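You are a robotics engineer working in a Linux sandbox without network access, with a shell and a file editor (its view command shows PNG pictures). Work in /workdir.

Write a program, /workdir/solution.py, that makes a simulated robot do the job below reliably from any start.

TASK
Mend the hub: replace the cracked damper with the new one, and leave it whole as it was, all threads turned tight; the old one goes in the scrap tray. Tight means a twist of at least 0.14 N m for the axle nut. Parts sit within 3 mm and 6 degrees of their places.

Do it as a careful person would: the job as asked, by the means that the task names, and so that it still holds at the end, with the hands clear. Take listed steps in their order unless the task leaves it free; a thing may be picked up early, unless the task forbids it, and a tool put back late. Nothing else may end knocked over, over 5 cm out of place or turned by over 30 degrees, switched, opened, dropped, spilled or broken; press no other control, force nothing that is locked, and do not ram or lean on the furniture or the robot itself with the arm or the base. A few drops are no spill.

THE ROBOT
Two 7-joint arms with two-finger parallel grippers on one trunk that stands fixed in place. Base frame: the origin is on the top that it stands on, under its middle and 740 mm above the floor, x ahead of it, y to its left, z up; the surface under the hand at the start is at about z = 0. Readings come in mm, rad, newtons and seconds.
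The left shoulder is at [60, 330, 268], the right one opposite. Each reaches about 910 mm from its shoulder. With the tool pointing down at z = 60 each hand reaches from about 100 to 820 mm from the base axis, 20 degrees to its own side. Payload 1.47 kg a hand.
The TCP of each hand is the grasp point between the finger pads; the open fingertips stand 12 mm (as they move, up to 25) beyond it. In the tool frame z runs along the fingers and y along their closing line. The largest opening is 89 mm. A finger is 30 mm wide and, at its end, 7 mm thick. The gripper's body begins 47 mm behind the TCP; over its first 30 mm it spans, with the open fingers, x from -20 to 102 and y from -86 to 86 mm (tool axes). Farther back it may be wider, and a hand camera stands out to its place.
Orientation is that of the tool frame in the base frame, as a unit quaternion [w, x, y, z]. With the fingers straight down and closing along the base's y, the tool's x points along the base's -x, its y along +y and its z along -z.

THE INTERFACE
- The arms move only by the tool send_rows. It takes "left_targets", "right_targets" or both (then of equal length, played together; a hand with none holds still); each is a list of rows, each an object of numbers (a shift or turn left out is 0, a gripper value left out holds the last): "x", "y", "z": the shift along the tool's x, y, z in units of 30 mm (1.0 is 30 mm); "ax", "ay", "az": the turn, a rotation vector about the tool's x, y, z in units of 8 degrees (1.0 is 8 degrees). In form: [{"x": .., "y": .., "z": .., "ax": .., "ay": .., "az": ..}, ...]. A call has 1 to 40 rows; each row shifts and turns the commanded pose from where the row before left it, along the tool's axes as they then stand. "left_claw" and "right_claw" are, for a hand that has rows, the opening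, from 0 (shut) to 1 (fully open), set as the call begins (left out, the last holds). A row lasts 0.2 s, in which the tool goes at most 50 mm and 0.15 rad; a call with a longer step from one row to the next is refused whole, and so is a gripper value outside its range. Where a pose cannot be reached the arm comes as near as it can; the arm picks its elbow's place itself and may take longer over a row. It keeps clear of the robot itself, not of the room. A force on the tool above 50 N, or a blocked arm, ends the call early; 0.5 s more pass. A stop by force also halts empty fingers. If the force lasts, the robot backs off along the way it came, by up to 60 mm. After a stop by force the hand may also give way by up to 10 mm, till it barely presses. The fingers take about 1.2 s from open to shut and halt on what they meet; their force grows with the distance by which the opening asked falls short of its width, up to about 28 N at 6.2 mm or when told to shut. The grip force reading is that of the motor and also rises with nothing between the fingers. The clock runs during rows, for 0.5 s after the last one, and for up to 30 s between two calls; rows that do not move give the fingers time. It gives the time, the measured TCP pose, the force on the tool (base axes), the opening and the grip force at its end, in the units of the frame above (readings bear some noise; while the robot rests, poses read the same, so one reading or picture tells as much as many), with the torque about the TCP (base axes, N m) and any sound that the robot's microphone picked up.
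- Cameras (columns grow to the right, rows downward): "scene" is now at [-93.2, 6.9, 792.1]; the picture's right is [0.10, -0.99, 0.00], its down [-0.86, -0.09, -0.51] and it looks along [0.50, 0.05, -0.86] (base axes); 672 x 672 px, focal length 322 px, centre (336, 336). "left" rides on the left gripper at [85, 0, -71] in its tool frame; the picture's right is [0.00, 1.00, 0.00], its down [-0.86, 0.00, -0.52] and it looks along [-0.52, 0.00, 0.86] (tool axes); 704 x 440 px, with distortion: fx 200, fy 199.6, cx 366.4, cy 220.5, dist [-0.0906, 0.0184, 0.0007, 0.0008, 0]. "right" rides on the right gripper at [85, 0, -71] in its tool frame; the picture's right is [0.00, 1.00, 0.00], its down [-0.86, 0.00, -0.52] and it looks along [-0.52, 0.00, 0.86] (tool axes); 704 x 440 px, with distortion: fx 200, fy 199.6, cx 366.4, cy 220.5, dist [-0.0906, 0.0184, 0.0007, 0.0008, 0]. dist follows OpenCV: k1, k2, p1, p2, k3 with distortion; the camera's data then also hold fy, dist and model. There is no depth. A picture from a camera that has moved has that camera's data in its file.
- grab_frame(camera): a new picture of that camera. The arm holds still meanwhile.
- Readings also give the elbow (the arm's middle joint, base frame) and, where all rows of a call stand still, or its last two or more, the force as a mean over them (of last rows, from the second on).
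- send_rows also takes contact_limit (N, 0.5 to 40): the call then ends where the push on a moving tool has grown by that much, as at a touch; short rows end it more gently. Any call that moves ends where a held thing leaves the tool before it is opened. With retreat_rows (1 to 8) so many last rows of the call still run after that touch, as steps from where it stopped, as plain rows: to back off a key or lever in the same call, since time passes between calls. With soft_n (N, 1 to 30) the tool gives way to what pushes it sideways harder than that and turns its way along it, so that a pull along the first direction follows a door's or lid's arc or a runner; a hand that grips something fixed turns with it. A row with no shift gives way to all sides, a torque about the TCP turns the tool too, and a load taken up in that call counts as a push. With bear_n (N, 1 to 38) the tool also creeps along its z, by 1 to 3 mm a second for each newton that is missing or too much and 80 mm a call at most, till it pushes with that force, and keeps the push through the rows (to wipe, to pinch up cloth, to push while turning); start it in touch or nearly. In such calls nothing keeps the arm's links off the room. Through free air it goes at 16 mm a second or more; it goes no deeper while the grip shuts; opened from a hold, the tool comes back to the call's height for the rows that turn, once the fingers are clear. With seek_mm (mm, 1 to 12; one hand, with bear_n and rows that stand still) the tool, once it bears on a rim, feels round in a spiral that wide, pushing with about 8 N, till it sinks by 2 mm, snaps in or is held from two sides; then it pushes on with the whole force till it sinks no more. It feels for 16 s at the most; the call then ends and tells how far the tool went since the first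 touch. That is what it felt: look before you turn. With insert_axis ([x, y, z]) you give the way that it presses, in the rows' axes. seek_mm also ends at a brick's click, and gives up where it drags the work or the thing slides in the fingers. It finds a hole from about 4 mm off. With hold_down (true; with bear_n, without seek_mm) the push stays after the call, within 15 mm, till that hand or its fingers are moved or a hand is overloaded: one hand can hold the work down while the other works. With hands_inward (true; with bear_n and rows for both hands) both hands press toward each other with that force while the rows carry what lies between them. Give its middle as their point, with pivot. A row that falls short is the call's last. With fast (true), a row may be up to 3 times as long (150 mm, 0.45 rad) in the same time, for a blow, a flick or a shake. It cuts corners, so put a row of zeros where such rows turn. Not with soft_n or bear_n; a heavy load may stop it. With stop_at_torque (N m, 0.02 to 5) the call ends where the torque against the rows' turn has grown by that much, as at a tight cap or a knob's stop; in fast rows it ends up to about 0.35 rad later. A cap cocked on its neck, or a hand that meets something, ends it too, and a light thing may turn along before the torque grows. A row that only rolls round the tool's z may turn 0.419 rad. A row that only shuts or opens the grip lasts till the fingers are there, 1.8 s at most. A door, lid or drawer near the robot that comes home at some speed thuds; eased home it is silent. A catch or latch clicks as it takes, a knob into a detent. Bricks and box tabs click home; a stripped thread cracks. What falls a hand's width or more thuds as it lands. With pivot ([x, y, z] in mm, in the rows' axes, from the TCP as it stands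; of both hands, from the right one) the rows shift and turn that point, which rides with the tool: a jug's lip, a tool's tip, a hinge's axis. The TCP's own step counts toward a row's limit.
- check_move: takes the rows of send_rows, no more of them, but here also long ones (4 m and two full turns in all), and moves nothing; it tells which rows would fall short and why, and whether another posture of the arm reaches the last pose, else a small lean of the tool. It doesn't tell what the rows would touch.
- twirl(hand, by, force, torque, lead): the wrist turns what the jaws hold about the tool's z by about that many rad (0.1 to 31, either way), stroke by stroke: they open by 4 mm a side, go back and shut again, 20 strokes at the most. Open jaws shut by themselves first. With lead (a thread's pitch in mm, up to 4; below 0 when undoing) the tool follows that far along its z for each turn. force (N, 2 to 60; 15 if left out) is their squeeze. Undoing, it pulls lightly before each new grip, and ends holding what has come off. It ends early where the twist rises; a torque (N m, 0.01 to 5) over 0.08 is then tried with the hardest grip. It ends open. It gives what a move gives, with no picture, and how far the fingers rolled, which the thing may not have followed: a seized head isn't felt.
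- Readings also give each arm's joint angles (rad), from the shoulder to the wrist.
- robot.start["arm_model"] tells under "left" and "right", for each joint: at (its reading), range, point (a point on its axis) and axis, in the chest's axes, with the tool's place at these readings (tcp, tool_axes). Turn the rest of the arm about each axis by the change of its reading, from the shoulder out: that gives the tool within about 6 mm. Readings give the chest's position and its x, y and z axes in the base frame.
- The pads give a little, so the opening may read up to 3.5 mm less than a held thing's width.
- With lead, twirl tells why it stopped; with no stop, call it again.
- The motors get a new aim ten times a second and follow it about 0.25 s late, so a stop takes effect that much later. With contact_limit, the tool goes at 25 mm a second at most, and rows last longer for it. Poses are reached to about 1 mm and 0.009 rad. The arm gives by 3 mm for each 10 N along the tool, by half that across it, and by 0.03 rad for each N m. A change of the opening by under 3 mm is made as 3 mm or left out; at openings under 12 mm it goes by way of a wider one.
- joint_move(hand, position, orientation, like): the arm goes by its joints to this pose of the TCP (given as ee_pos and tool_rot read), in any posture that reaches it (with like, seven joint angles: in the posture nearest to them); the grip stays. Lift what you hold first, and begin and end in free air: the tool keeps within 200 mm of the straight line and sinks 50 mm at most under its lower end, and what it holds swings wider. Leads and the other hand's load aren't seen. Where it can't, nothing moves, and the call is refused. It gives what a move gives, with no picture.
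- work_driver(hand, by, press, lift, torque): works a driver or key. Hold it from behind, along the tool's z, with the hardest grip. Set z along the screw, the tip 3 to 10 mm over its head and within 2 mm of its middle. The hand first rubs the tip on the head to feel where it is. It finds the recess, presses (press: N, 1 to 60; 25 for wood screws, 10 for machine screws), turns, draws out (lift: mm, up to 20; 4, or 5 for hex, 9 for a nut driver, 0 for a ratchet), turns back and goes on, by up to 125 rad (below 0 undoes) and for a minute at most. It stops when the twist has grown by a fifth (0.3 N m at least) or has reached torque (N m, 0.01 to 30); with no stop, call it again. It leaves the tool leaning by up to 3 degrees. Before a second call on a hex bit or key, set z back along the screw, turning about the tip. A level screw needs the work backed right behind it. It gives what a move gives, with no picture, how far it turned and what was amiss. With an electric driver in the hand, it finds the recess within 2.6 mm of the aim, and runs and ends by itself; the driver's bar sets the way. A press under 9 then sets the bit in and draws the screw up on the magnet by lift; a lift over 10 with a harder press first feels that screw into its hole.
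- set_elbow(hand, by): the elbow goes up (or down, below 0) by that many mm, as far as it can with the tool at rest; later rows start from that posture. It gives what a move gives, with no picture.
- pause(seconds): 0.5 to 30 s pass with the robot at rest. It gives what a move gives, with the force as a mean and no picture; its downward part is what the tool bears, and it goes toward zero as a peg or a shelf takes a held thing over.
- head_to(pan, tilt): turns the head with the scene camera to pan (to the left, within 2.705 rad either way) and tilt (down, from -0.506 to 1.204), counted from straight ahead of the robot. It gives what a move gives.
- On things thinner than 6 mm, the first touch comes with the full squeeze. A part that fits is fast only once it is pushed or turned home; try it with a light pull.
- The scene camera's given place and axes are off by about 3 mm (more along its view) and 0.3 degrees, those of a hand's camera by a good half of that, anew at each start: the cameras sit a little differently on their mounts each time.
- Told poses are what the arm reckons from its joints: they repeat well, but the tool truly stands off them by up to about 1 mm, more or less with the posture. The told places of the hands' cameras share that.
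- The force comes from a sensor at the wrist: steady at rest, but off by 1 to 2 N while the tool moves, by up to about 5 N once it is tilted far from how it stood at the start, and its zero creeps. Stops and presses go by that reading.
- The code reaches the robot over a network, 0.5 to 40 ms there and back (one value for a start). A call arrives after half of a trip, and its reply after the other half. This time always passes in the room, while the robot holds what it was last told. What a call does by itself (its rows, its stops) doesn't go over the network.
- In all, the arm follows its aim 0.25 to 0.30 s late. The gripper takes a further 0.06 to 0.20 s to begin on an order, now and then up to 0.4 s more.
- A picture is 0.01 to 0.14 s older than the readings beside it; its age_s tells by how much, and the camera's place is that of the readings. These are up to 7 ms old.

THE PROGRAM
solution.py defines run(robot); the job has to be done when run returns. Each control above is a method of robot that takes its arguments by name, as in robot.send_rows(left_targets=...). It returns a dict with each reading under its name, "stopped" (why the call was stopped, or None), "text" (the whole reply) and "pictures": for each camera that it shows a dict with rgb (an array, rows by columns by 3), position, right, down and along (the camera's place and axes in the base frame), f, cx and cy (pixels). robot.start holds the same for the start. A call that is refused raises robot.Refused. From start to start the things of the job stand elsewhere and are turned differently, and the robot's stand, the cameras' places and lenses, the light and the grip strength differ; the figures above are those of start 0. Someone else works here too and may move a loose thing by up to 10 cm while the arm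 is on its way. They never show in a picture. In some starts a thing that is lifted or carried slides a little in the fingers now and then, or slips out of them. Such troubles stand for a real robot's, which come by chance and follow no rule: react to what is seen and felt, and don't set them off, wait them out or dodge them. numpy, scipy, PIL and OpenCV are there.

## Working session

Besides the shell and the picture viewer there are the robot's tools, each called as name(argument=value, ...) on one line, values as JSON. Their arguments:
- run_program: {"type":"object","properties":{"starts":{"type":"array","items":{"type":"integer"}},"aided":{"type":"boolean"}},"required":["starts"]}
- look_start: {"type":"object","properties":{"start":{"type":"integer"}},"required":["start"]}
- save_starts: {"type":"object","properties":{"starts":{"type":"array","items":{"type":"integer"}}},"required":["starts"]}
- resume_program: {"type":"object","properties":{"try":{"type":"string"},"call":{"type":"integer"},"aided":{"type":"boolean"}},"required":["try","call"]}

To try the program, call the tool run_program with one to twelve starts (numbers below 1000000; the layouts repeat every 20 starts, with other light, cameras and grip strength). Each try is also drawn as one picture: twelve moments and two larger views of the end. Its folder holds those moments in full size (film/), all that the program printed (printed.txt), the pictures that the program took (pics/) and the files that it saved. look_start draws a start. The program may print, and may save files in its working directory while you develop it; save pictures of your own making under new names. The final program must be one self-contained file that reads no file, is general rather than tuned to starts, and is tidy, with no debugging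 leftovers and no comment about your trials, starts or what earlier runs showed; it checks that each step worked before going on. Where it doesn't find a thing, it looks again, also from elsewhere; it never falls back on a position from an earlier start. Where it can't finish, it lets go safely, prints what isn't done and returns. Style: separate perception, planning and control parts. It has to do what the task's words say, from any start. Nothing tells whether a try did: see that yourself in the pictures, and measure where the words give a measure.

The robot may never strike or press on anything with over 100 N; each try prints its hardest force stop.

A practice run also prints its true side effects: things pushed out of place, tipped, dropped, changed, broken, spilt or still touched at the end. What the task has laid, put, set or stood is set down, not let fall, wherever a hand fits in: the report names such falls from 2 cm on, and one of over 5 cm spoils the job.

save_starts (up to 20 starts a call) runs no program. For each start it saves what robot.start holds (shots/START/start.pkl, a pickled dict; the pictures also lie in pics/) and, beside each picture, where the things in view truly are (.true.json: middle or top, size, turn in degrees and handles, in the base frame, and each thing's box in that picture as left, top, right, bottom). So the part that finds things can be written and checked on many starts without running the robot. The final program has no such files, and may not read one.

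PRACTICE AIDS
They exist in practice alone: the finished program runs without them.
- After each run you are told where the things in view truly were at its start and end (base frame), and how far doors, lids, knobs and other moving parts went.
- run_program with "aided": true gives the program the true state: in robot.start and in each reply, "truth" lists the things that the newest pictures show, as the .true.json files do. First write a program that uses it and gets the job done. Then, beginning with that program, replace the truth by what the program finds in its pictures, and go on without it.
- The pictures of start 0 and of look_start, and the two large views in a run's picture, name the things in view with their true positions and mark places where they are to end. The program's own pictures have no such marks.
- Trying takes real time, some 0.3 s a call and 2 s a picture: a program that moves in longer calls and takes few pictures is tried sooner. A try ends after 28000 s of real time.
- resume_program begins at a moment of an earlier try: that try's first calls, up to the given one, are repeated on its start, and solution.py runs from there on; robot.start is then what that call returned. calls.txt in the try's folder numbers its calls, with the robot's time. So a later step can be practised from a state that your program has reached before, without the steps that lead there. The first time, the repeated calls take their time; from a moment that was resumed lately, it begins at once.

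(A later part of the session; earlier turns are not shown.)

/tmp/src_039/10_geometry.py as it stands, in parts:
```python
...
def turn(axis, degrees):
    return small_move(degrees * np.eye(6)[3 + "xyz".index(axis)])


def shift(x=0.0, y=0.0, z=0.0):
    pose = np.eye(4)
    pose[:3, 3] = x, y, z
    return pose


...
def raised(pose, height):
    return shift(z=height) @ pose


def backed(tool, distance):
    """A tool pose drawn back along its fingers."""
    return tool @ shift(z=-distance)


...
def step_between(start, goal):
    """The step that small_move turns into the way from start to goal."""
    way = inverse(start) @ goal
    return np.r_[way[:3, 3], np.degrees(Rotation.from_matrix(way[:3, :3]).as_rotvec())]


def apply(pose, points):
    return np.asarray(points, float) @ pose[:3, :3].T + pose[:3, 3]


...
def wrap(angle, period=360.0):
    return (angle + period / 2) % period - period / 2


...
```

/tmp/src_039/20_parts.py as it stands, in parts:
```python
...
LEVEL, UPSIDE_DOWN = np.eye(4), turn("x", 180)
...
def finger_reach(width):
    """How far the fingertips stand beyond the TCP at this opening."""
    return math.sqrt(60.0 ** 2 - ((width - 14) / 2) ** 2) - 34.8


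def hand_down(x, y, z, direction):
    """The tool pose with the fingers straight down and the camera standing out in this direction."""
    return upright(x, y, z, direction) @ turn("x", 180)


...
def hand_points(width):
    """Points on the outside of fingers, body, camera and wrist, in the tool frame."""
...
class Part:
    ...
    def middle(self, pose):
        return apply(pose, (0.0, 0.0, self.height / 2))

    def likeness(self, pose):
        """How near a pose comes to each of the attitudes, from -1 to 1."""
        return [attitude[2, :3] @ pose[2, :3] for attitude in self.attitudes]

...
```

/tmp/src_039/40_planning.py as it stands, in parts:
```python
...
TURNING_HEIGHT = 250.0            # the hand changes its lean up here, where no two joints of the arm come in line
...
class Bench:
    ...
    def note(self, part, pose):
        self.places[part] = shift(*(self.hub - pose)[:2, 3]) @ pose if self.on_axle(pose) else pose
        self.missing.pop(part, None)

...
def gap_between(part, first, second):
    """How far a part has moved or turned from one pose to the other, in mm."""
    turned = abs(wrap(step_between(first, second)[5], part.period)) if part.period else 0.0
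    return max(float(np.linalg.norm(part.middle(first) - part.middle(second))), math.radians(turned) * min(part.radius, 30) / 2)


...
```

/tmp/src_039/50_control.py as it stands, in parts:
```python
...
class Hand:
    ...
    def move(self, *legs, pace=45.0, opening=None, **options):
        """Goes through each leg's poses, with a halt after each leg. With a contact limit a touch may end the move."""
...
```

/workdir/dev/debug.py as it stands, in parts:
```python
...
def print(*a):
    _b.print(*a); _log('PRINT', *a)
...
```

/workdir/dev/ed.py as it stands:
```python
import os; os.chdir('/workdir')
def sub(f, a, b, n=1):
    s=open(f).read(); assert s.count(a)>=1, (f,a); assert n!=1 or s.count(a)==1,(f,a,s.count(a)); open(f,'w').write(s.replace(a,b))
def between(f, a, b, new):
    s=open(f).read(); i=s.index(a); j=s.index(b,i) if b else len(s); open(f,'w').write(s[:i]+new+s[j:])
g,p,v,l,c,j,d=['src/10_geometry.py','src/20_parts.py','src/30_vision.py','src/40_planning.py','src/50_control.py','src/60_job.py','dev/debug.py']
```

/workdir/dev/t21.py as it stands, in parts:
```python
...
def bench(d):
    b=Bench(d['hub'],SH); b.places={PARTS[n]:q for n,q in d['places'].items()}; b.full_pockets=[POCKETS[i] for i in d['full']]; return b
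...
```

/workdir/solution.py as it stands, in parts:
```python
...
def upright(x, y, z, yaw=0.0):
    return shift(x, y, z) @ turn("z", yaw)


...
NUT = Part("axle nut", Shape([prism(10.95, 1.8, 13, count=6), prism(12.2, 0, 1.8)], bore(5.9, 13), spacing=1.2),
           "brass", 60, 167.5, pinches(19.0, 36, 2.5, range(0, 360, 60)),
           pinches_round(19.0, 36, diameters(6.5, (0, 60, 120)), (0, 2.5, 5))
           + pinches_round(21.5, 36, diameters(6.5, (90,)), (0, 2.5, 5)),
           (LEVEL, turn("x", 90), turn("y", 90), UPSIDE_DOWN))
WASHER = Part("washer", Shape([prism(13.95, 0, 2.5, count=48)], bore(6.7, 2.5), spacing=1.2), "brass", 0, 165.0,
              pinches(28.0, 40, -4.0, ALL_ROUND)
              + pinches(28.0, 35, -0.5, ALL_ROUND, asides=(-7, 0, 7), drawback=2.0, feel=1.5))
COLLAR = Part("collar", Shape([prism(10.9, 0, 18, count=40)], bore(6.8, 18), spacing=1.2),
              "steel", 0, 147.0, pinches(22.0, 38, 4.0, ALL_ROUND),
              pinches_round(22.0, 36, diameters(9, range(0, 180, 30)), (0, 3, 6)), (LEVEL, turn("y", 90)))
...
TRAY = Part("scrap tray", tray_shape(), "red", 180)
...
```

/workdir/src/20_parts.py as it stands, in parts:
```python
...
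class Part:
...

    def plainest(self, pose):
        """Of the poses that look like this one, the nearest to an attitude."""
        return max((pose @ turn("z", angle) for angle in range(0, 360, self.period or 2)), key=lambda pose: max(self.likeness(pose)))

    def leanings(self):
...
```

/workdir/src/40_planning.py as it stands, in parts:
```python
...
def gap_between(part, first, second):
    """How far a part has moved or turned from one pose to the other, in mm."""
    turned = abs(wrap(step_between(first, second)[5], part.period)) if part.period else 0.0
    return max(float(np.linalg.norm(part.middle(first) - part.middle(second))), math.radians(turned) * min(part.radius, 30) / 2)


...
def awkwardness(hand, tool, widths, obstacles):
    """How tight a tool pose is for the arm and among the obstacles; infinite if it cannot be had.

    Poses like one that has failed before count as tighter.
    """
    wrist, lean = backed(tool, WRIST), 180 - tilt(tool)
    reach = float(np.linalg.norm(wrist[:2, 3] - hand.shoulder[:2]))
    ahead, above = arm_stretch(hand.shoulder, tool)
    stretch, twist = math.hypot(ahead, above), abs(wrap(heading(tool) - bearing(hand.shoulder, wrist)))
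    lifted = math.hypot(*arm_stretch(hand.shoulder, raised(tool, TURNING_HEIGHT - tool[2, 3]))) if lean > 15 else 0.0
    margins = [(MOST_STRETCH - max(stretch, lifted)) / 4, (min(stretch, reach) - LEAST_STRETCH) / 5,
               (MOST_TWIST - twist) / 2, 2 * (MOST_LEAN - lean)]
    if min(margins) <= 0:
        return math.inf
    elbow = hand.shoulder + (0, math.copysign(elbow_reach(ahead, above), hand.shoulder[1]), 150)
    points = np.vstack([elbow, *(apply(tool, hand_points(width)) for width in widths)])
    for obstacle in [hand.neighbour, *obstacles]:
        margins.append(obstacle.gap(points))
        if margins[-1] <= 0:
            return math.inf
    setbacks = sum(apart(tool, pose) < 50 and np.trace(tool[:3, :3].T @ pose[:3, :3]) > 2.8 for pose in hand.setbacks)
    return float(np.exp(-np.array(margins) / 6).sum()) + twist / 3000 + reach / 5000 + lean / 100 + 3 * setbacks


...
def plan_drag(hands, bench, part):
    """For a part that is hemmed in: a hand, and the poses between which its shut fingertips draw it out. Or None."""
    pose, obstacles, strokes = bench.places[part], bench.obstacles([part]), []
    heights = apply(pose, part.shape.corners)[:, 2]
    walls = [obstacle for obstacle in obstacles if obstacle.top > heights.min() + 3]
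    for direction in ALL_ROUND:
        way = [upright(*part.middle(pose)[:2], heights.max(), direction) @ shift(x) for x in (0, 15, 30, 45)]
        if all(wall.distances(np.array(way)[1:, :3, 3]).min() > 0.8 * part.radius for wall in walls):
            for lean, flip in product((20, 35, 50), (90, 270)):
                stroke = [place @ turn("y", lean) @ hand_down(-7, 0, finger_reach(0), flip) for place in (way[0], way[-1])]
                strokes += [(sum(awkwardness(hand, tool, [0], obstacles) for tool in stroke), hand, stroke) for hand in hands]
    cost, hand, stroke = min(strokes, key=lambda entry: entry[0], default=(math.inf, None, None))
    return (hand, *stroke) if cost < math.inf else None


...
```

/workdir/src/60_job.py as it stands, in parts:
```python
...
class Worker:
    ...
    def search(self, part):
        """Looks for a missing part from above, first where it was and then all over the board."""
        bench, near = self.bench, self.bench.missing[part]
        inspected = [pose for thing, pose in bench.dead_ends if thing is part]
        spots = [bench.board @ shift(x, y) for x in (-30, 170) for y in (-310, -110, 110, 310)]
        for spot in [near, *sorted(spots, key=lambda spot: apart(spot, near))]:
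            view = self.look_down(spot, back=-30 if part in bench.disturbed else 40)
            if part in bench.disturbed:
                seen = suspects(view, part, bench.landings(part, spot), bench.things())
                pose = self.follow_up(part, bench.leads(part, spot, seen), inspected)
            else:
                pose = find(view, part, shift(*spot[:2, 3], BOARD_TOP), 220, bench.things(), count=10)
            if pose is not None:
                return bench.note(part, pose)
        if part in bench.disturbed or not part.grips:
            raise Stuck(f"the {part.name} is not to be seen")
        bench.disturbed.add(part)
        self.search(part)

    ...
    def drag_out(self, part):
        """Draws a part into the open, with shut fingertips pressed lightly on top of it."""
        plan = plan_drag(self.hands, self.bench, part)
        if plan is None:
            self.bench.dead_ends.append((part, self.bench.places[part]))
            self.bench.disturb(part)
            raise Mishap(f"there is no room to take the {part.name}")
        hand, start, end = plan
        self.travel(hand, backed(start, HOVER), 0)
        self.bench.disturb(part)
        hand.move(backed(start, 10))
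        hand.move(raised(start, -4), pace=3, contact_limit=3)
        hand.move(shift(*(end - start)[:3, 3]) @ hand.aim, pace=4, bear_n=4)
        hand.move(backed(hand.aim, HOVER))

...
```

View /workdir/runs/040_start61/film.png

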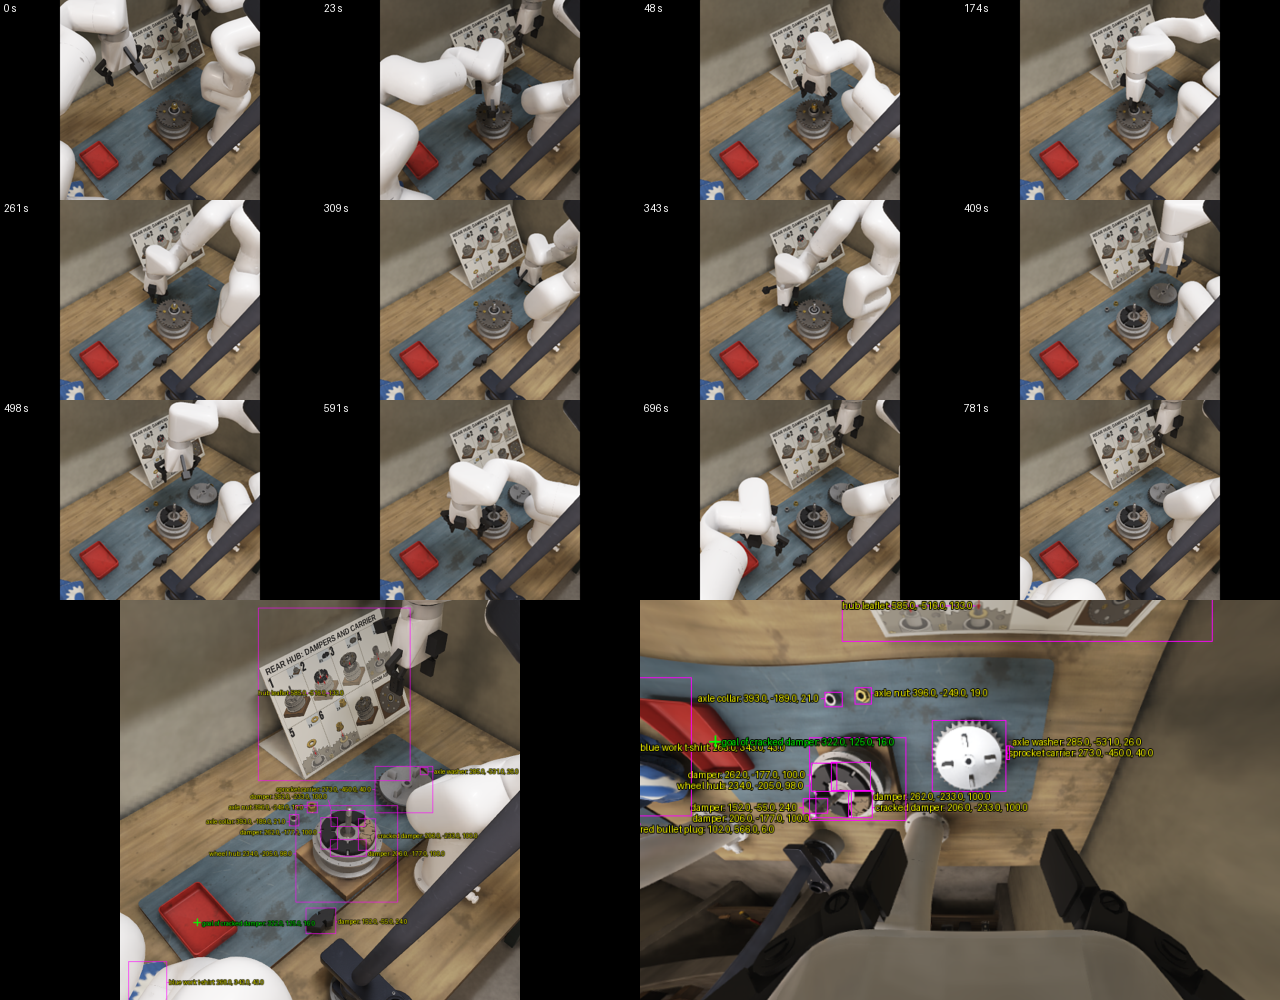

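```bash
cd /workdir; sed -n "168,200p" runs/040_start61/log.txt | grep -v "saved\|\] look" | cut -c1-200; grep -h "sprocket carrier" runs/*/log.txt | grep "FORCED\|slipped" | wc -l;  grep -H -A30 "FORCED DROP sprocket\|sprocket carrier slipped" runs/*/log.txt | grep "suspects" | sed 's/.*runs\///' | awk -F'[-:]' '!s[$1]++' | cut -c1-170
```

```text
[359]    . send_ r 13  (233.6,-204.9,258.8 h0.0 t0.0) F [-0.1, -0.7, -6.9] Tz 0.0 w 47.3 J -0.1 -1.1 0.5 2.7 0.4 1.6 0.1 ez 440  
[361]    . send_ r 6  (260.2,-298.8,261.3 h-0.1 t0.0) F [-0.4, -0.6, -6.9] Tz 0.0 w 47.3 J -0.2 -1.1 0.2 2.7 0.2 1.5 -0.1 ez 457  
[361] FORCED DROP sprocket carrier (259.7,-300.1,198.5 h-0.0 t0.3)
[362]    . send_ r 2 {'right_claw': 0.7191011235955056} (273.9,-346.4,262.5 h-0.1 t0.2) F [-0.6, -0.3, 0.3] Tz 0.0 w 64.0 J -0.3 -1.0 0.1 2.7 0.1 1.4 -0.2 ez 475  
[362] PRINT Mishap: the sprocket carrier slipped out of the fingers.
[363]    . send_ r 4  (310.2,-458.4,329.8 h-0.1 t0.0) F [-0.2, -0.2, -0.1] Tz -0.01 w 64.0 J -0.3 -0.7 -0.1 2.3 -0.1 1.5 -0.4 ez 529  
[368]    . send_ l 14 {'left_claw': 1.0} (233.8,-119.1,225.5 h-90.0 t0.2) F [-0.6, 0.1, -0.7] Tz 0.0 w 88.9 J 1.2 0.0 0.1 2.0 -0.0 1.1 -0.4 ez 559  
[368] hub False (233.5,-205.7,0.0 h0.0 t0.0) m 0.75 [([234.0, -205.0], -90.0)]
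[368] ===== take off the sprocket carrier
[372]    . send_ l 14  (310.5,460.2,330.8 h-0.1 t0.3) F [-0.5, 0.0, -0.6] Tz 0.0 w 88.9 J 0.4 -0.9 -0.6 2.3 -0.4 1.6 0.0 ez 492  
[374]    . send_ r 4 {'right_claw': 1.0} (304.2,-346.3,224.4 h-0.1 t0.2) F [-0.3, -1.0, 0.1] Tz 0.01 w 88.9 J -0.2 -0.8 0.1 2.7 0.1 1.3 -0.2 ez 503  
[374] suspects sprocket carrier 0 [] TRUE 273,-450,12/40 h99 t180 10s
[384]    . send_ r 2 {'right_claw': 1.0} (234.0,-314.1,224.1 h0.0 t0.2) F [0.1, -0.6, 0.1] Tz 0.01 w 88.9 J -0.2 -1.2 0.2 2.8 0.2 1.5 -0.1 ez 424  
[384] suspects sprocket carrier 2 ['(225.7,-331.3,62.1 h176.9 t59.6)'] TRUE 273,-450,12/40 h99 t180 10s
[396]    . send_ r 2 {'right_claw': 1.0} (203.0,-330.2,225.3 h-0.1 t0.3) F [-0.6, -0.5, 0.1] Tz 0.0 w 88.9 J -0.2 -1.4 0.1 2.9 0.1 1.6 -0.1 ez 382  
[401]    . send_ r 20 {'right_claw': 1.0} (202.4,-329.6,264.6 h-150.1 t0.4) F [-0.4, -0.2, 0.2] Tz 0.01 w 88.9 J -0.7 -1.4 0.3 2.7 0.3 1.8 2.1 ez 368  
[409]    . send_ r 36 {'right_claw': 1.0} (202.2,-330.1,304.3 h120.1 t0.3) F [0.1, -0.3, 0.2] Tz 0.0 w 88.9 J 1.2 -1.5 -0.4 2.6 -0.4 2.0 -1.2 ez 345  
[409] locate sprocket carrier lead [ 202. -331.   76.] None  TRUE 273,-450,12/40 h99 t180 6s
[416]    . set_e r 0 {'by': 200} (202.3,-330.0,304.4 h120.0 t0.2) F [-0.4, -0.4, 0.3] Tz 0.01 w 88.9 J 0.4 -1.2 -0.2 2.6 -0.1 1.8 -1.8 ez 410 STOP out of reach ['right : row 1']
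[419]    . send_ r 12 {'right_claw': 1.0} (277.7,-176.5,322.4 h30.3 t0.1) F [-0.1, -0.8, -0.1] Tz 0.0 w 88.9 J -0.1 -0.9 0.5 2.4 0.4 1.6 -0.3 ez 492  
[423]    . send_ r 16 {'right_claw': 1.0} (278.0,-177.0,322.9 h150.0 t0.3) F [-0.3, -0.6, 0.1] Tz 0.0 w 88.9 J 0.5 -0.7 0.1 2.4 0.1 1.5 -2.1 ez 519  
[430]    . send_ r 30 {'right_claw': 1.0} (277.6,-176.7,322.3 h-90.0 t0.5) F [-0.1, -0.6, 0.0] Tz 0.01 w 88.9 J -0.8 -1.2 0.7 2.3 0.7 1.9 1.3 ez 408  
45
019_start12/log.txt-[334] suspects sprocket carrier 1 ['(234.2,-104.9,92.4 h0.2 t0.0)'] TRUE 234,-105,92/119 h-90 t0 16s
019_start14/log.txt-[453] suspects sprocket carrier 0 [] TRUE 352,-364,12/40 h125 t180 12s
019_start16/log.txt-[616] suspects sprocket carrier 0 [] TRUE 327,-447,12/40 h100 t180 10s
019_start17/log.txt-[694] suspects sprocket carrier 1 ['(335.6,-321.2,12.3 h0.5 t0.0)'] TRUE 336,-320,12/40 h-90 t0 12s
019_start20/log.txt-[316] suspects sprocket carrier 1 ['(284.2,-105.5,92.1 h0.0 t0.0)'] TRUE 284,-105,92/119 h-90 t0 14s
019_start22/log.txt-[373] suspects sprocket carrier 0 [] TRUE 326,-450,12/40 h100 t180 10s
021_start36/log.txt-[512] suspects sprocket carrier 2 ['(334.8,-362.1,13.1 h0.2 t0.5)'] TRUE 334,-362,12/40 h-90 t0 6s
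023_start24/log.txt-[460] suspects sprocket carrier 1 ['(234.5,-204.9,92.1 h0.1 t0.1)'] TRUE 234,-205,92/119 h-90 t0 6s
023_start42/log.txt-[366] suspects sprocket carrier 3 ['(283.6,-204.8,92.5 h-0.1 t0.4)'] TRUE 284,-205,92/119 h-90 t0 7s
023_start43/log.txt-[415] suspects sprocket carrier 3 ['(288.3,-394.9,13.0 h-0.2 t0.3)'] TRUE 288,-395,12/40 h-90 t0 5s
023_start44/log.txt-[463] suspects sprocket carrier 2 ['(235.0,-205.3,91.8 h0.3 t0.1)'] TRUE 234,-205,92/119 h-90 t0 5s
023_start45/log.txt-[416] suspects sprocket carrier 1 ['(286.2,-317.9,61.6 h-148.7 t53.7)'] TRUE 361,-368,12/40 h114 t180 7s
026_start47/log.txt-[386] suspects sprocket carrier 3 ['(219.8,-46.3,59.5 h-104.9 t63.7)']  8s
026_start57/log.txt-[638] suspects sprocket carrier 3 ['(339.8,-343.8,12.3 h-0.2 t0.4)']  8s
031_start10/log.txt-[1253] suspects sprocket carrier 2 ['(189.6,-112.1,62.3 h-82.3 t58.4)'] TRUE 253,-90,50/149 h-116 t54 9s
031_start15/log.txt-[604] suspects sprocket carrier 2 ['(283.2,-155.8,91.9 h0.3 t0.0)'] TRUE 284,-155,92/119 h-90 t0 9s
031_start24/log.txt-[516] suspects sprocket carrier 1 ['(241.7,-384.5,61.7 h-76.8 t51.5)'] TRUE 261,-304,-4/81 h-88 t68 5s
031_start39/log.txt-[1198] suspects sprocket carrier 3 ['(278.8,-3.0,58.8 h-116.6 t57.4)'] TRUE 284,-105,92/119 h-90 t0 6s
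031_start41/log.txt-[381] suspects sprocket carrier 4 ['(281.3,-373.9,13.5 h1.9 t0.1)'] TRUE 281,-374,12/40 h-88 t0 5s
037_start60/log.txt-[462] suspects sprocket carrier 3 ['(323.8,-242.4,14.3 h0.5 t1.6)']  13s
037_start61/log.txt-[341] suspects sprocket carrier 7 ['(289.2,-393.1,14.2 h0.1 t0.5)']  13s
037_start64/log.txt-[333] suspects sprocket carrier 3 ['(292.0,-394.6,13.1 h-0.1 t0.4)']  12s
039_start62/log.txt-[339] suspects sprocket carrier 2 ['(257.9,-156.0,136.3 h176.4 t29.5)']  12s
040_start50/log.txt-[414] suspects sprocket carrier 4 ['(290.2,-243.0,13.4 h-0.0 t0.5)'] TRUE 289,-243,12/40 h-90 t0 10s
040_start61/log.txt-[374] suspects sprocket carrier 0 [] TRUE 273,-450,12/40 h99 t180 10s
```

```bash
cd /workdir; cat > /tmp/e1.py <<'EOF'
exec(open('/workdir/dev/ed.py').read())
sub(p, '''    def plainest(self, pose):
        """Of the poses that look like this one, the nearest to an attitude."""
        return max((pose @ turn("z", angle) for angle in range(0, 360, self.period or 2)), key=lambda pose: max(self.likeness(pose)))
''', '''    def twins(self, pose):
        """The poses in which it looks just as in this one. A round part also looks the same end for end."""
        ends = [pose] if self.period else [pose, pose @ shift(z=self.height) @ UPSIDE_DOWN]
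        return [end @ turn("z", angle) for end in ends for angle in range(0, 360, self.period or 2)]

    def plainest(self, pose):
        """The twin of a pose that is nearest to an attitude."""
        return max(self.twins(pose), key=lambda twin: max(self.likeness(twin)))

    def nearest(self, pose, other):
        """The twin of a pose that is turned least from another pose."""
        return max(self.twins(pose), key=lambda twin: np.sum(twin[:3, :3] * other[:3, :3]))
''')
sub(l, '''    turned = abs(wrap(step_between(first, second)[5], part.period)) if part.period else 0.0
    return max(float(np.linalg.norm(part.middle(first) - part.middle(second))), math.radians(turned) * min(part.radius, 30) / 2)
''', '''    turned = np.radians(step_between(first, second)[3:]) * (25, 25, min(part.radius, 30) / 2)
    return max(np.linalg.norm(part.middle(first) - part.middle(second)), np.linalg.norm(turned))
''')
sub(j, '''        bench.note(part, pose)
        return gap_between(part, expected, pose)
''', '''        pose = part.nearest(pose, expected)
        bench.note(part, pose)
        return gap_between(part, expected, pose)
''')
sub(l, '''    """For a part that is hemmed in: a hand, and the poses between which its shut fingertips draw it out. Or None."""
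    pose, obstacles, strokes = bench.places[part], bench.obstacles([part]), []
''', '''    """For a part that is hemmed in: a hand, and the poses between which a corner of its shut fingertips draws it out. Or None."""
    def on_corner(place, lean, flip):
        tool = place @ turn("y", lean) @ hand_down(0, 0, 0, flip)
        points = apply(tool, hand_points(0))
        return shift(*place[:3, 3] - points[points[:, 2].argmin()]) @ tool

    pose, obstacles, strokes = bench.places[part], bench.obstacles([part]), []
''')
sub(l, '''            for lean, flip in product((20, 35, 50), (90, 270)):
                stroke = [place @ turn("y", lean) @ hand_down(-7, 0, finger_reach(0), flip) for place in (way[0], way[-1])]
''', '''            for lean, flip in product((25, 35, 45), range(45, 360, 90)):
                stroke = [on_corner(place, lean, flip) for place in (way[0], way[-1])]
''')
sub(j, '''        """Draws a part into the open, with shut fingertips pressed lightly on top of it."""
''', '''        """Draws a part into the open, with a corner of the shut fingertips set in its bore or on its top."""
''')
sub(j, '''        hand.move(backed(start, 10))
        hand.move(raised(start, -4), pace=3, contact_limit=3)
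        hand.move(shift(*(end - start)[:3, 3]) @ hand.aim, pace=4, bear_n=4)
''', '''        hand.move(raised(start, 8))
        hand.move(raised(start, -8), pace=2, contact_limit=3)
        hand.move(shift(*(end - start)[:3, 3]) @ hand.aim, pace=4, contact_limit=15)
''')
EOF
python3 /tmp/e1.py; echo "RESUME=('040_start63', 179)" > /tmp/res.py; sh dev/build.sh dev/debug.py /tmp/res.py; cat dev/build.sh; sed -n 175,183p runs/040_start63/calls.txt | cut -c1-150
```

```text
1837 solution.py
cd /workdir && cat src/*.py "$@" > solution.py && python3 -c "import ast;ast.parse(open('solution.py').read())" && wc -l solution.py
175 601.8 s grab_frame
176 605.2 s send_rows
177 608.3 s send_rows
178 612.6 s send_rows
179 612.6 s grab_frame
180 617.2 s send_rows
181 622.6 s send_rows
182 623.4 s send_rows
183 625.2 s send_rows
```

resume_program(try="040_start63", call=179, aided=true)

```text
start 63: the program ran to its end; ended at 726 s after 47 calls; force stops 0; side effects: none; picture: runs/041_start63/film.png
truly, at the start (base frame, mm): damper middle [267.0, -70.0, 24.0], turned -116.0 degrees; sprocket carrier middle [234.0, -205.0, 119.0], turned -90.0 degrees; axle collar middle [234.0, -205.0, 156.0], turned -90.0 degrees; axle washer middle [234.0, -205.0, 166.0], turned -90.0 degrees; axle nut middle [234.0, -205.0, 174.0], turned -90.0 degrees; scrap tray top [322.0, 125.0, 16.0], turned -90.0 degrees; hub leaflet middle [580.0, -457.0, 133.0], turned -88.0 degrees; scrap tray middle [322.0, 125.0, 26.0], turned -90.0 degrees; wheel hub middle [234.0, -205.0, 98.0], turned -90.0 degrees; hub board middle [302.0, -205.0, 10.0], turned -90.0 degrees
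truly, at the end (base frame, mm): damper middle [267.0, -70.0, 24.0], turned -116.0 degrees; sprocket carrier middle [234.0, -205.0, 119.0], turned -90.0 degrees; axle collar middle [234.0, -205.0, 156.0], turned -90.0 degrees; axle washer middle [220.0, -356.0, 13.0], turned -87.0 degrees; axle nut middle [394.0, -249.0, 19.0], turned 61.0 degrees; scrap tray top [322.0, 125.0, 16.0], turned -90.0 degrees; blue work t-shirt middle [268.0, 343.0, 43.0], its own corners (two of the hem, then the upper outer ends) [[385.0, 309.0, 2.0], [315.0, 450.0, 2.0], [264.0, 421.0, 9.0], [293.0, 301.0, 1.0]], the middle of its top edge [201.0, 447.0, 5.0], 12% lying open; hub leaflet middle [580.0, -457.0, 133.0], turned -88.0 degrees; wheel hub middle [234.0, -205.0, 98.0], turned -90.0 degrees; red bullet plug middle [102.0, 566.0, 6.0], turned 180.0 degrees; hub board middle [302.0, -205.0, 10.0], turned -90.0 degrees
Mishap: the left hand did not get to its goal: out of reach.
Mishap: the left hand did not get to its goal: out of reach.
Mishap: the left hand did not get to its goal: out of reach.
Mishap: the left hand did not get to its goal: out of reach.
Mishap: the left hand did not get to its goal: out of reach.
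Mishap: the left hand did not get to its goal: out of reach.
Mishap: the left hand did not get to its goal: out of reach.
Mishap: the left hand did not get to its goal: out of reach.
Mishap: the left hand did not get to its goal: out of reach.
Mishap: the left hand did not get to its goal: out of reach.
Stopped: too many mishaps. Not done: take off the washer; take off the collar; take off the sprocket carrier; find the cracked damper; put the cracked damper in the tray; fit the new damper; refit the sprocket carrier; refit the collar; refit the washer; refit and tighten the axle nut; check that the cracked damper is still in the tray; take the hands away.
```

```bash
cd /workdir; grep -v "saved state\|\] look \|\] hub " runs/041_start63/log.txt | cut -c1-290 | head -50
```

```text
[0] ===== take off the washer
[0] plan (200.7,-320.9,13.5 h0.3 t0.0) None
[0] plan (200.7,-320.9,13.5 h0.3 t0.0) None
[617]    . send_ l 14  (310.0,459.1,330.4 h0.0 t0.1) F [-0.2, 0.2, 0.1] Tz -0.01 w 88.7 J -0.0 -0.7 -0.3 2.3 -0.2 1.5 -0.2 ez 522  
[620]    . send_ r 11 {'right_claw': 0.0} (208.6,-346.3,82.8 h-14.8 t35.3) F [-0.4, 0.6, -0.6] Tz 0.0 w 0.0 J 0.3 -0.6 -0.9 2.9 -0.2 1.2 -0.1 ez 524  
[621]    . send_ r 1  (196.2,-324.0,53.4 h-14.9 t35.0) F [-0.3, 0.7, -0.5] Tz 0.0 w 0.0 J 0.3 -0.6 -1.0 3.0 -0.2 1.0 -0.1 ez 530  
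[623]    . send_ r 9 {'contact_limit': 3} (196.3,-324.3,40.1 h-14.8 t34.9) F [-0.3, 0.4, 0.7] Tz -0.02 w 0.0 J 0.4 -0.5 -1.0 3.0 -0.1 0.9 -0.1 ez 538 STOP stopped in row 9 (right hand): the force on the tool changed by as much as was asked; the  
[626]    . send_ r 12 {'contact_limit': 15} (218.4,-362.8,39.6 h-14.8 t35.2) F [-1.4, 3.2, 3.3] Tz 0.02 w 0.0 J 0.5 -0.4 -1.2 2.9 -0.0 1.0 -0.2 ez 550  
[627]    . send_ r 1  (232.2,-386.0,76.1 h-14.9 t34.7) F [0.0, 0.3, -0.3] Tz 0.01 w 0.0 J 0.4 -0.4 -1.1 2.8 -0.1 1.1 -0.2 ez 544  
[630]    . send_ r 13 {'right_claw': 1.0} (230.9,-319.2,224.2 h-0.3 t0.3) F [0.2, 0.7, 0.1] Tz 0.01 w 88.7 J 0.3 -1.2 -0.2 2.8 -0.2 1.5 0.3 ez 421  
[630] suspects washer 1 ['(220.5,-356.0,17.1 h46.0 t32.2)'] TRUE 220,-356,12/13 h-87 t0 2s
[634]    . send_ r 6 {'right_claw': 1.0} (220.4,-353.7,114.0 h30.0 t0.2) F [0.1, 0.3, 0.1] Tz 0.01 w 88.7 J 0.2 -1.3 -0.5 3.2 -0.5 1.3 -0.3 ez 381  
[641]    . send_ r 28 {'right_claw': 1.0} (221.0,-354.1,113.4 h-149.9 t0.2) F [-0.2, 0.6, 0.3] Tz 0.01 w 88.7 J 0.2 -1.3 -0.5 3.2 -0.5 1.3 2.9 ez 384  
[644]    . send_ r 12 {'right_claw': 1.0} (220.8,-354.4,113.4 h-60.0 t0.0) F [0.1, 0.6, 0.2] Tz 0.0 w 88.7 J 0.5 -1.5 -0.8 3.1 -0.8 1.5 1.5 ez 320  
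[644] locate washer lead [ 221. -356.   18.] (220.1,-356.1,12.8 h-0.2 t0.0) mid [ 220.1 -356.1   14. ] up [-0.  0.  1.] tilt 0 m 0.89 TRUE 220,-356,12/13 h-87 t0 2s
[644] plan (220.1,-356.1,12.8 h-0.2 t0.0) None
[644] plan (220.1,-356.1,12.8 h-0.2 t0.0) ('left', '(220.1,-356.1,37.0 h-30.2 t0.0)', 28.0, 4.28)
[648]    . set_e r 0 {'by': 200} (220.8,-354.4,113.2 h-60.0 t0.2) F [0.1, 0.6, 0.2] Tz 0.01 w 88.7 J 0.3 -1.3 -0.6 3.2 -0.6 1.3 1.3 ez 376 STOP out of reach ['right : row 1']
[650]    . send_ r 8  (310.2,-459.3,330.9 h0.2 t0.4) F [-0.1, 0.3, 0.1] Tz 0.0 w 88.7 J 0.8 -1.1 -0.7 2.3 -0.6 1.8 0.3 ez 440  
[656]    . send_ l 25 {'left_claw': 0.39325842696629215} (221.3,-342.2,225.5 h-29.7 t0.1) F [-0.1, 0.1, 0.0] Tz -0.01 w 34.7 J 1.2 1.1 0.6 0.3 -0.6 1.7 0.9 ez 352 STOP out of reach ['left : row 20 (row 20: the arm is stretched; short by 14.0 mm and 0.0 rad)']
[656] PRINT Mishap: the left hand did not get to its goal: out of reach.
[658]    . send_ l 8 {'left_claw': 1.0} (233.3,-119.9,223.9 h-90.3 t0.3) F [-0.3, 0.2, -0.1] Tz 0.0 w 88.4 J -0.2 0.3 1.5 2.0 -0.3 1.1 -0.1 ez 546  
[658] ===== take off the washer
[658] plan (220.1,-356.1,12.8 h-0.2 t0.0) None
[658] plan (220.1,-356.1,12.8 h-0.2 t0.0) ('left', '(220.1,-356.1,37.0 h-0.2 t0.0)', 28.0, np.float64(4.41))
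[662]    . send_ l 17 {'left_claw': 0.39325842696629215} (221.1,-343.4,221.7 h-4.7 t0.2) F [-0.1, 0.0, -0.2] Tz -0.01 w 34.7 J 1.2 1.1 0.6 0.4 -0.5 1.7 1.4 ez 363 STOP out of reach ['left : row 12 (row 12: the arm is stretched; short by 13.0 mm and 0.087 rad)']
[662] PRINT Mishap: the left hand did not get to its goal: out of reach.
[665]    . send_ l 14 {'left_claw': 1.0} (233.6,-118.6,224.9 h-90.3 t0.2) F [0.1, 0.5, 0.1] Tz 0.0 w 88.7 J -0.2 0.3 1.5 2.0 -0.3 1.1 -0.2 ez 550  
[665] ===== take off the washer
[665] plan (220.1,-356.1,12.8 h-0.2 t0.0) None
[665] plan (220.1,-356.1,12.8 h-0.2 t0.0) ('left', '(220.1,-356.1,37.0 h-60.2 t0.0)', 28.0, np.float64(4.62))
[668]    . send_ l 11 {'left_claw': 0.39325842696629215} (220.8,-342.5,223.1 h-61.7 t0.1) F [-0.1, 0.3, 0.2] Tz -0.01 w 35.3 J 1.2 1.1 0.7 0.4 -0.6 1.7 0.4 ez 364 STOP out of reach ['left : row 6 (row 6: the arm is stretched; short by 13.0 mm and 0.035 rad)']
[668] PRINT Mishap: the left hand did not get to its goal: out of reach.
[670]    . send_ l 6 {'left_claw': 1.0} (234.0,-120.7,224.5 h-90.2 t0.3) F [-0.2, 0.3, 0.1] Tz -0.01 w 88.7 J -0.1 0.2 1.4 2.0 -0.2 1.1 -0.2 ez 551  
[670] ===== take off the washer
[670] plan (220.1,-356.1,12.8 h-0.2 t0.0) None
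[670] plan (220.1,-356.1,12.8 h-0.2 t0.0) ('left', '(220.1,-356.1,37.0 h29.8 t0.0)', 28.0, np.float64(4.77))
[674]    . send_ l 21 {'left_claw': 0.39325842696629215} (221.3,-343.6,223.5 h23.7 t0.3) F [0.0, 0.3, 0.0] Tz -0.01 w 34.7 J 1.2 1.1 0.5 0.4 -0.5 1.7 1.8 ez 355 STOP out of reach ['left : row 16 (row 16: the arm is stretched; short by 12.0 mm and 0.105 rad)']
[674] PRINT Mishap: the left hand did not get to its goal: out of reach.
[678]    . send_ l 16 {'left_claw': 1.0} (233.0,-121.2,223.7 h-90.0 t0.3) F [0.0, 0.4, -0.2] Tz 0.0 w 88.7 J 0.3 0.1 0.9 2.0 -0.1 1.1 -0.3 ez 557  
[678] ===== take off the washer
[678] plan (220.1,-356.1,12.8 h-0.2 t0.0) None
[678] plan (220.1,-356.1,12.8 h-0.2 t0.0) ('left', '(220.1,-356.1,37.0 h-150.2 t0.0)', 28.0, np.float64(4.97))
[681]    . send_ l 13 {'left_claw': 0.39325842696629215} (220.9,-342.8,222.7 h-146.8 t0.2) F [0.0, 0.3, -0.3] Tz -0.01 w 34.7 J 1.2 1.1 0.7 0.4 -0.6 1.7 -1.1 ez 362 STOP out of reach ['left : row 8 (row 8: the arm is stretched; short by 13.0 mm and 0.052 rad)']
[681] PRINT Mishap: the left hand did not get to its goal: out of reach.
[686]    . send_ l 10 {'left_claw': 1.0} (233.5,-121.1,224.1 h-90.3 t0.1) F [-0.1, 0.1, 0.0] Tz -0.01 w 88.7 J 0.5 0.1 0.7 2.0 -0.1 1.1 -0.3 ez 558  
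[686] ===== take off the washer
[686] plan (220.1,-356.1,12.8 h-0.2 t0.0) None
[686] plan (220.1,-356.1,12.8 h-0.2 t0.0) ('left', '(220.1,-356.1,37.0 h-30.2 t0.0)', 28.0, np.float64(7.29))
[690]    . send_ l 13 {'left_claw': 0.39325842696629215} (221.5,-345.2,221.9 h-32.5 t0.2) F [-0.1, 0.3, -0.1] Tz -0.01 w 34.7 J 1.3 1.1 0.3 0.4 -0.3 1.7 0.8 ez 362 STOP out of reach ['left : row 8 (row 8: the arm is stretched; short by 12.0 mm and 0.035 rad)']
```

```bash
cd /workdir; cat > /tmp/e2.py <<'EOF'
exec(open('/workdir/dev/ed.py').read())
sub(l, '''raised(tool, TURNING_HEIGHT - tool[2, 3]))) if lean > 15 else 0.0
''', '''raised(tool, TURNING_HEIGHT - tool[2, 3])))
''')
EOF
python3 /tmp/e2.py; sh dev/build.sh; cat dev/t40.py | head -40; time python3 dev/t40.py 2>&1 | tail -30;  sh dev/build.sh dev/debug.py /tmp/res.py
```

```text
1724 solution.py
exec(open('/workdir/dev/t21.py').read().split("if __name__")[0])
class H:
    def __init__(s,side,sh): s.side=side; s.shoulder=sh; s.neighbour=opposite_shoulder(sh); s.setbacks=[]
hands=[H('right',SH[0]),H('left',SH[1])]
for hx in (234,284):
  for hy in (-55,-105,-155,-205):
    b=Bench(shift(hx,hy),SH); out=[]
    b.places[TRAY]=b.hub@shift(88,330,12); b.places[NEW_DAMPER]=b.hub@upright(-80,150,12,-8)
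    def go(part,goals):
        p=plan_carry(hands,part.grips,b.places[part],goals,b.obstacles([part]))
        out.append('None' if p is None else f'{p.hand.side[0]}{p.cost:.1f}')
        if p: return easiest_goal(p.hand,p.grip,b.places[part]@p.grip.tool,inverse(p.grip.tool),goals(),b.obstacles([part]))[1]
    for part in (NUT,WASHER,COLLAR,CARRIER):
        g=(lambda: all_round(raised(b.places[REST], REST.height))) if part is WASHER else (lambda: all_round(b.free_spot(part, PARKING[part]), 360 if part is CARRIER else 30))
        b.places[part]=go(part,g)
    out.append('|')
    for pk in POCKETS:
        b.full_pockets=[q for q in POCKETS if q is not pk]; b.places[OLD_DAMPER]=b.hub@pk
        go(OLD_DAMPER,lambda:[b.places[TRAY] @ upright(0, 0, TRAY_FLOOR, angle) @ OLD_DAMPER.resting(attitude) for attitude in OLD_DAMPER.attitudes for angle in range(0, 360, 90)])
        del b.places[OLD_DAMPER]; go(NEW_DAMPER,lambda:[b.hub@pk])
    out.append('|')
    for part in (CARRIER,COLLAR,WASHER,NUT):
        b.places[part]=go(part,lambda: all_round(b.seat(part), 90 if part is CARRIER else 30))
    print(hx,hy,*out)
234 -55 l1.0 r1.4 r0.8 r0.3 | l2.0 r1.8 l1.9 r1.9 l2.0 r1.9 l1.9 r1.8 | r0.3 r0.8 r1.4 l1.0
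234 -105 r1.0 r1.3 r0.8 r0.3 | l1.9 r1.8 l1.9 r1.8 l2.0 r2.0 l1.9 r1.8 | r0.3 r0.8 r1.3 r1.0
234 -155 r1.0 r1.3 r0.8 r0.4 | l1.9 r1.8 l2.0 r1.9 r2.1 None l1.9 r1.8 | r0.4 r0.8 r1.3 r1.0
234 -205 r1.0 r1.3 r0.8 r0.4 | r1.9 r1.8 r2.0 r1.9 r2.3 r2.5 r2.0 r1.9 | r0.4 r0.8 r1.3 r1.0
284 -55 r1.1 r1.3 r0.8 r0.2 | l1.9 r1.8 l1.9 r1.9 l1.9 r1.8 l1.9 l1.8 | r0.2 r0.8 r1.3 r1.1
284 -105 r1.0 r1.3 r0.8 r0.2 | l1.9 r1.8 l1.9 r1.8 l2.0 r1.8 l1.9 r1.8 | r0.2 r0.8 r1.3 r1.0
284 -155 r1.0 r1.2 r0.8 r0.2 | l1.9 r1.8 l1.9 r1.8 r2.0 r1.9 l2.0 r1.8 | r0.2 r0.8 r1.2 r1.0
284 -205 r1.0 r1.2 r0.8 r0.2 | r1.9 r1.8 l2.0 r1.9 r2.0 r2.0 r2.0 r1.8 | r0.2 r0.8 r1.2 r1.0
1837 solution.py
real	0m37.202s
user	0m30.439s
sys	0m0.293s
```

```bash
cd /workdir; cp solution.py /tmp/sol_new.py; cat /tmp/src_039/*.py > solution.py; python3 dev/t40.py 2>&1 | sed -n 3p; cp /tmp/sol_new.py solution.py
```

```text
234 -155 r1.0 r1.3 r0.8 r0.4 | l1.9 r1.8 l2.0 r1.9 r2.1 None l1.9 r1.8 | r0.4 r0.8 r1.3 r1.0
```

resume_program(try="040_start63", call=179, aided=true)

```text
start 63: the program ran to its end; ended at 1152 s after 205 calls; force stops 0; side effects: none; picture: runs/042_start63/film.png
truly, at the start (base frame, mm): damper middle [267.0, -70.0, 24.0], turned -116.0 degrees; sprocket carrier middle [234.0, -205.0, 119.0], turned -90.0 degrees; axle collar middle [234.0, -205.0, 156.0], turned -90.0 degrees; axle washer middle [234.0, -205.0, 166.0], turned -90.0 degrees; axle nut middle [234.0, -205.0, 174.0], turned -90.0 degrees; scrap tray top [322.0, 125.0, 16.0], turned -90.0 degrees; hub leaflet middle [580.0, -457.0, 133.0], turned -88.0 degrees; scrap tray middle [322.0, 125.0, 26.0], turned -90.0 degrees; wheel hub middle [234.0, -205.0, 98.0], turned -90.0 degrees; hub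 board middle [302.0, -205.0, 10.0], turned -90.0 degrees
truly, at the end (base frame, mm): damper middle [262.0, -177.0, 100.0], turned 45.0 degrees; damper middle [205.0, -177.0, 100.0], turned 135.0 degrees; sprocket carrier middle [233.0, -206.0, 119.0], turned -89.0 degrees; axle collar middle [234.0, -206.0, 156.0], turned -83.0 degrees; axle washer middle [234.0, -206.0, 166.0], turned -76.0 degrees; axle nut middle [234.0, -205.0, 174.0], turned 37.0 degrees; cracked damper middle [323.0, 125.0, 28.0], turned -90.0 degrees; scrap tray top [322.0, 125.0, 16.0], turned -90.0 degrees; blue work t-shirt middle [268.0, 343.0, 43.0], its own corners (two of the hem, then the upper outer ends) [[385.0, 309.0, 2.0], [315.0, 450.0, 2.0], [264.0, 421.0, 9.0], [293.0, 301.0, 1.0]], the middle of its top edge [201.0, 447.0, 5.0], 12% lying open; hub leaflet middle [580.0, -457.0, 133.0], turned -88.0 degrees; wheel hub middle [234.0, -205.0, 98.0], turned -90.0 degrees; red bullet plug middle [102.0, 566.0, 6.0], turned 180.0 degrees; hub board middle [302.0, -205.0, 10.0], turned -90.0 degrees
```

```bash
cd /workdir; sh dev/build.sh; cat > /tmp/t.py <<'EOF'
import sys; sys.path.insert(0,'/workdir')
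from solution import *
import time
a=shift(354.9,-3.9,22.2)@turn('z',91)@turn('y',90); b=a@shift(z=18)@UPSIDE_DOWN@turn('z',77)
t=time.time(); n=COLLAR.nearest(b,a); print(time.time()-t, step_between(a,n).round(2), gap_between(COLLAR,a,n), gap_between(COLLAR,a,b))
a=upright(0,0,12,5); b=upright(1,0,12,68); print(step_between(a,NUT.nearest(b,a)), gap_between(NUT,a,NUT.nearest(b,a)))
print(step_between(a,TRAY.nearest(upright(0,0,12,187),a)))
print(WASHER.plainest(shift(z=2.5)@UPSIDE_DOWN).round(2))
EOF
python3 /tmp/t.py; sh dev/build.sh dev/debug.py; cp -r src /tmp/src_043
```

```text
1724 solution.py
0.027555227279663086 [-0.  0.  0. -0.  0. -1.] 0.09512044423369104 78.53981633974483
[ 0.9961947  -0.08715574  0.          0.          0.          3.        ] 1.0
[0. 0. 0. 0. 0. 2.]
[[ 1.  0.  0.  0.]
 [ 0.  1.  0. -0.]
 [ 0. -0.  1.  0.]
 [ 0.  0.  0.  1.]]
1836 solution.py
```

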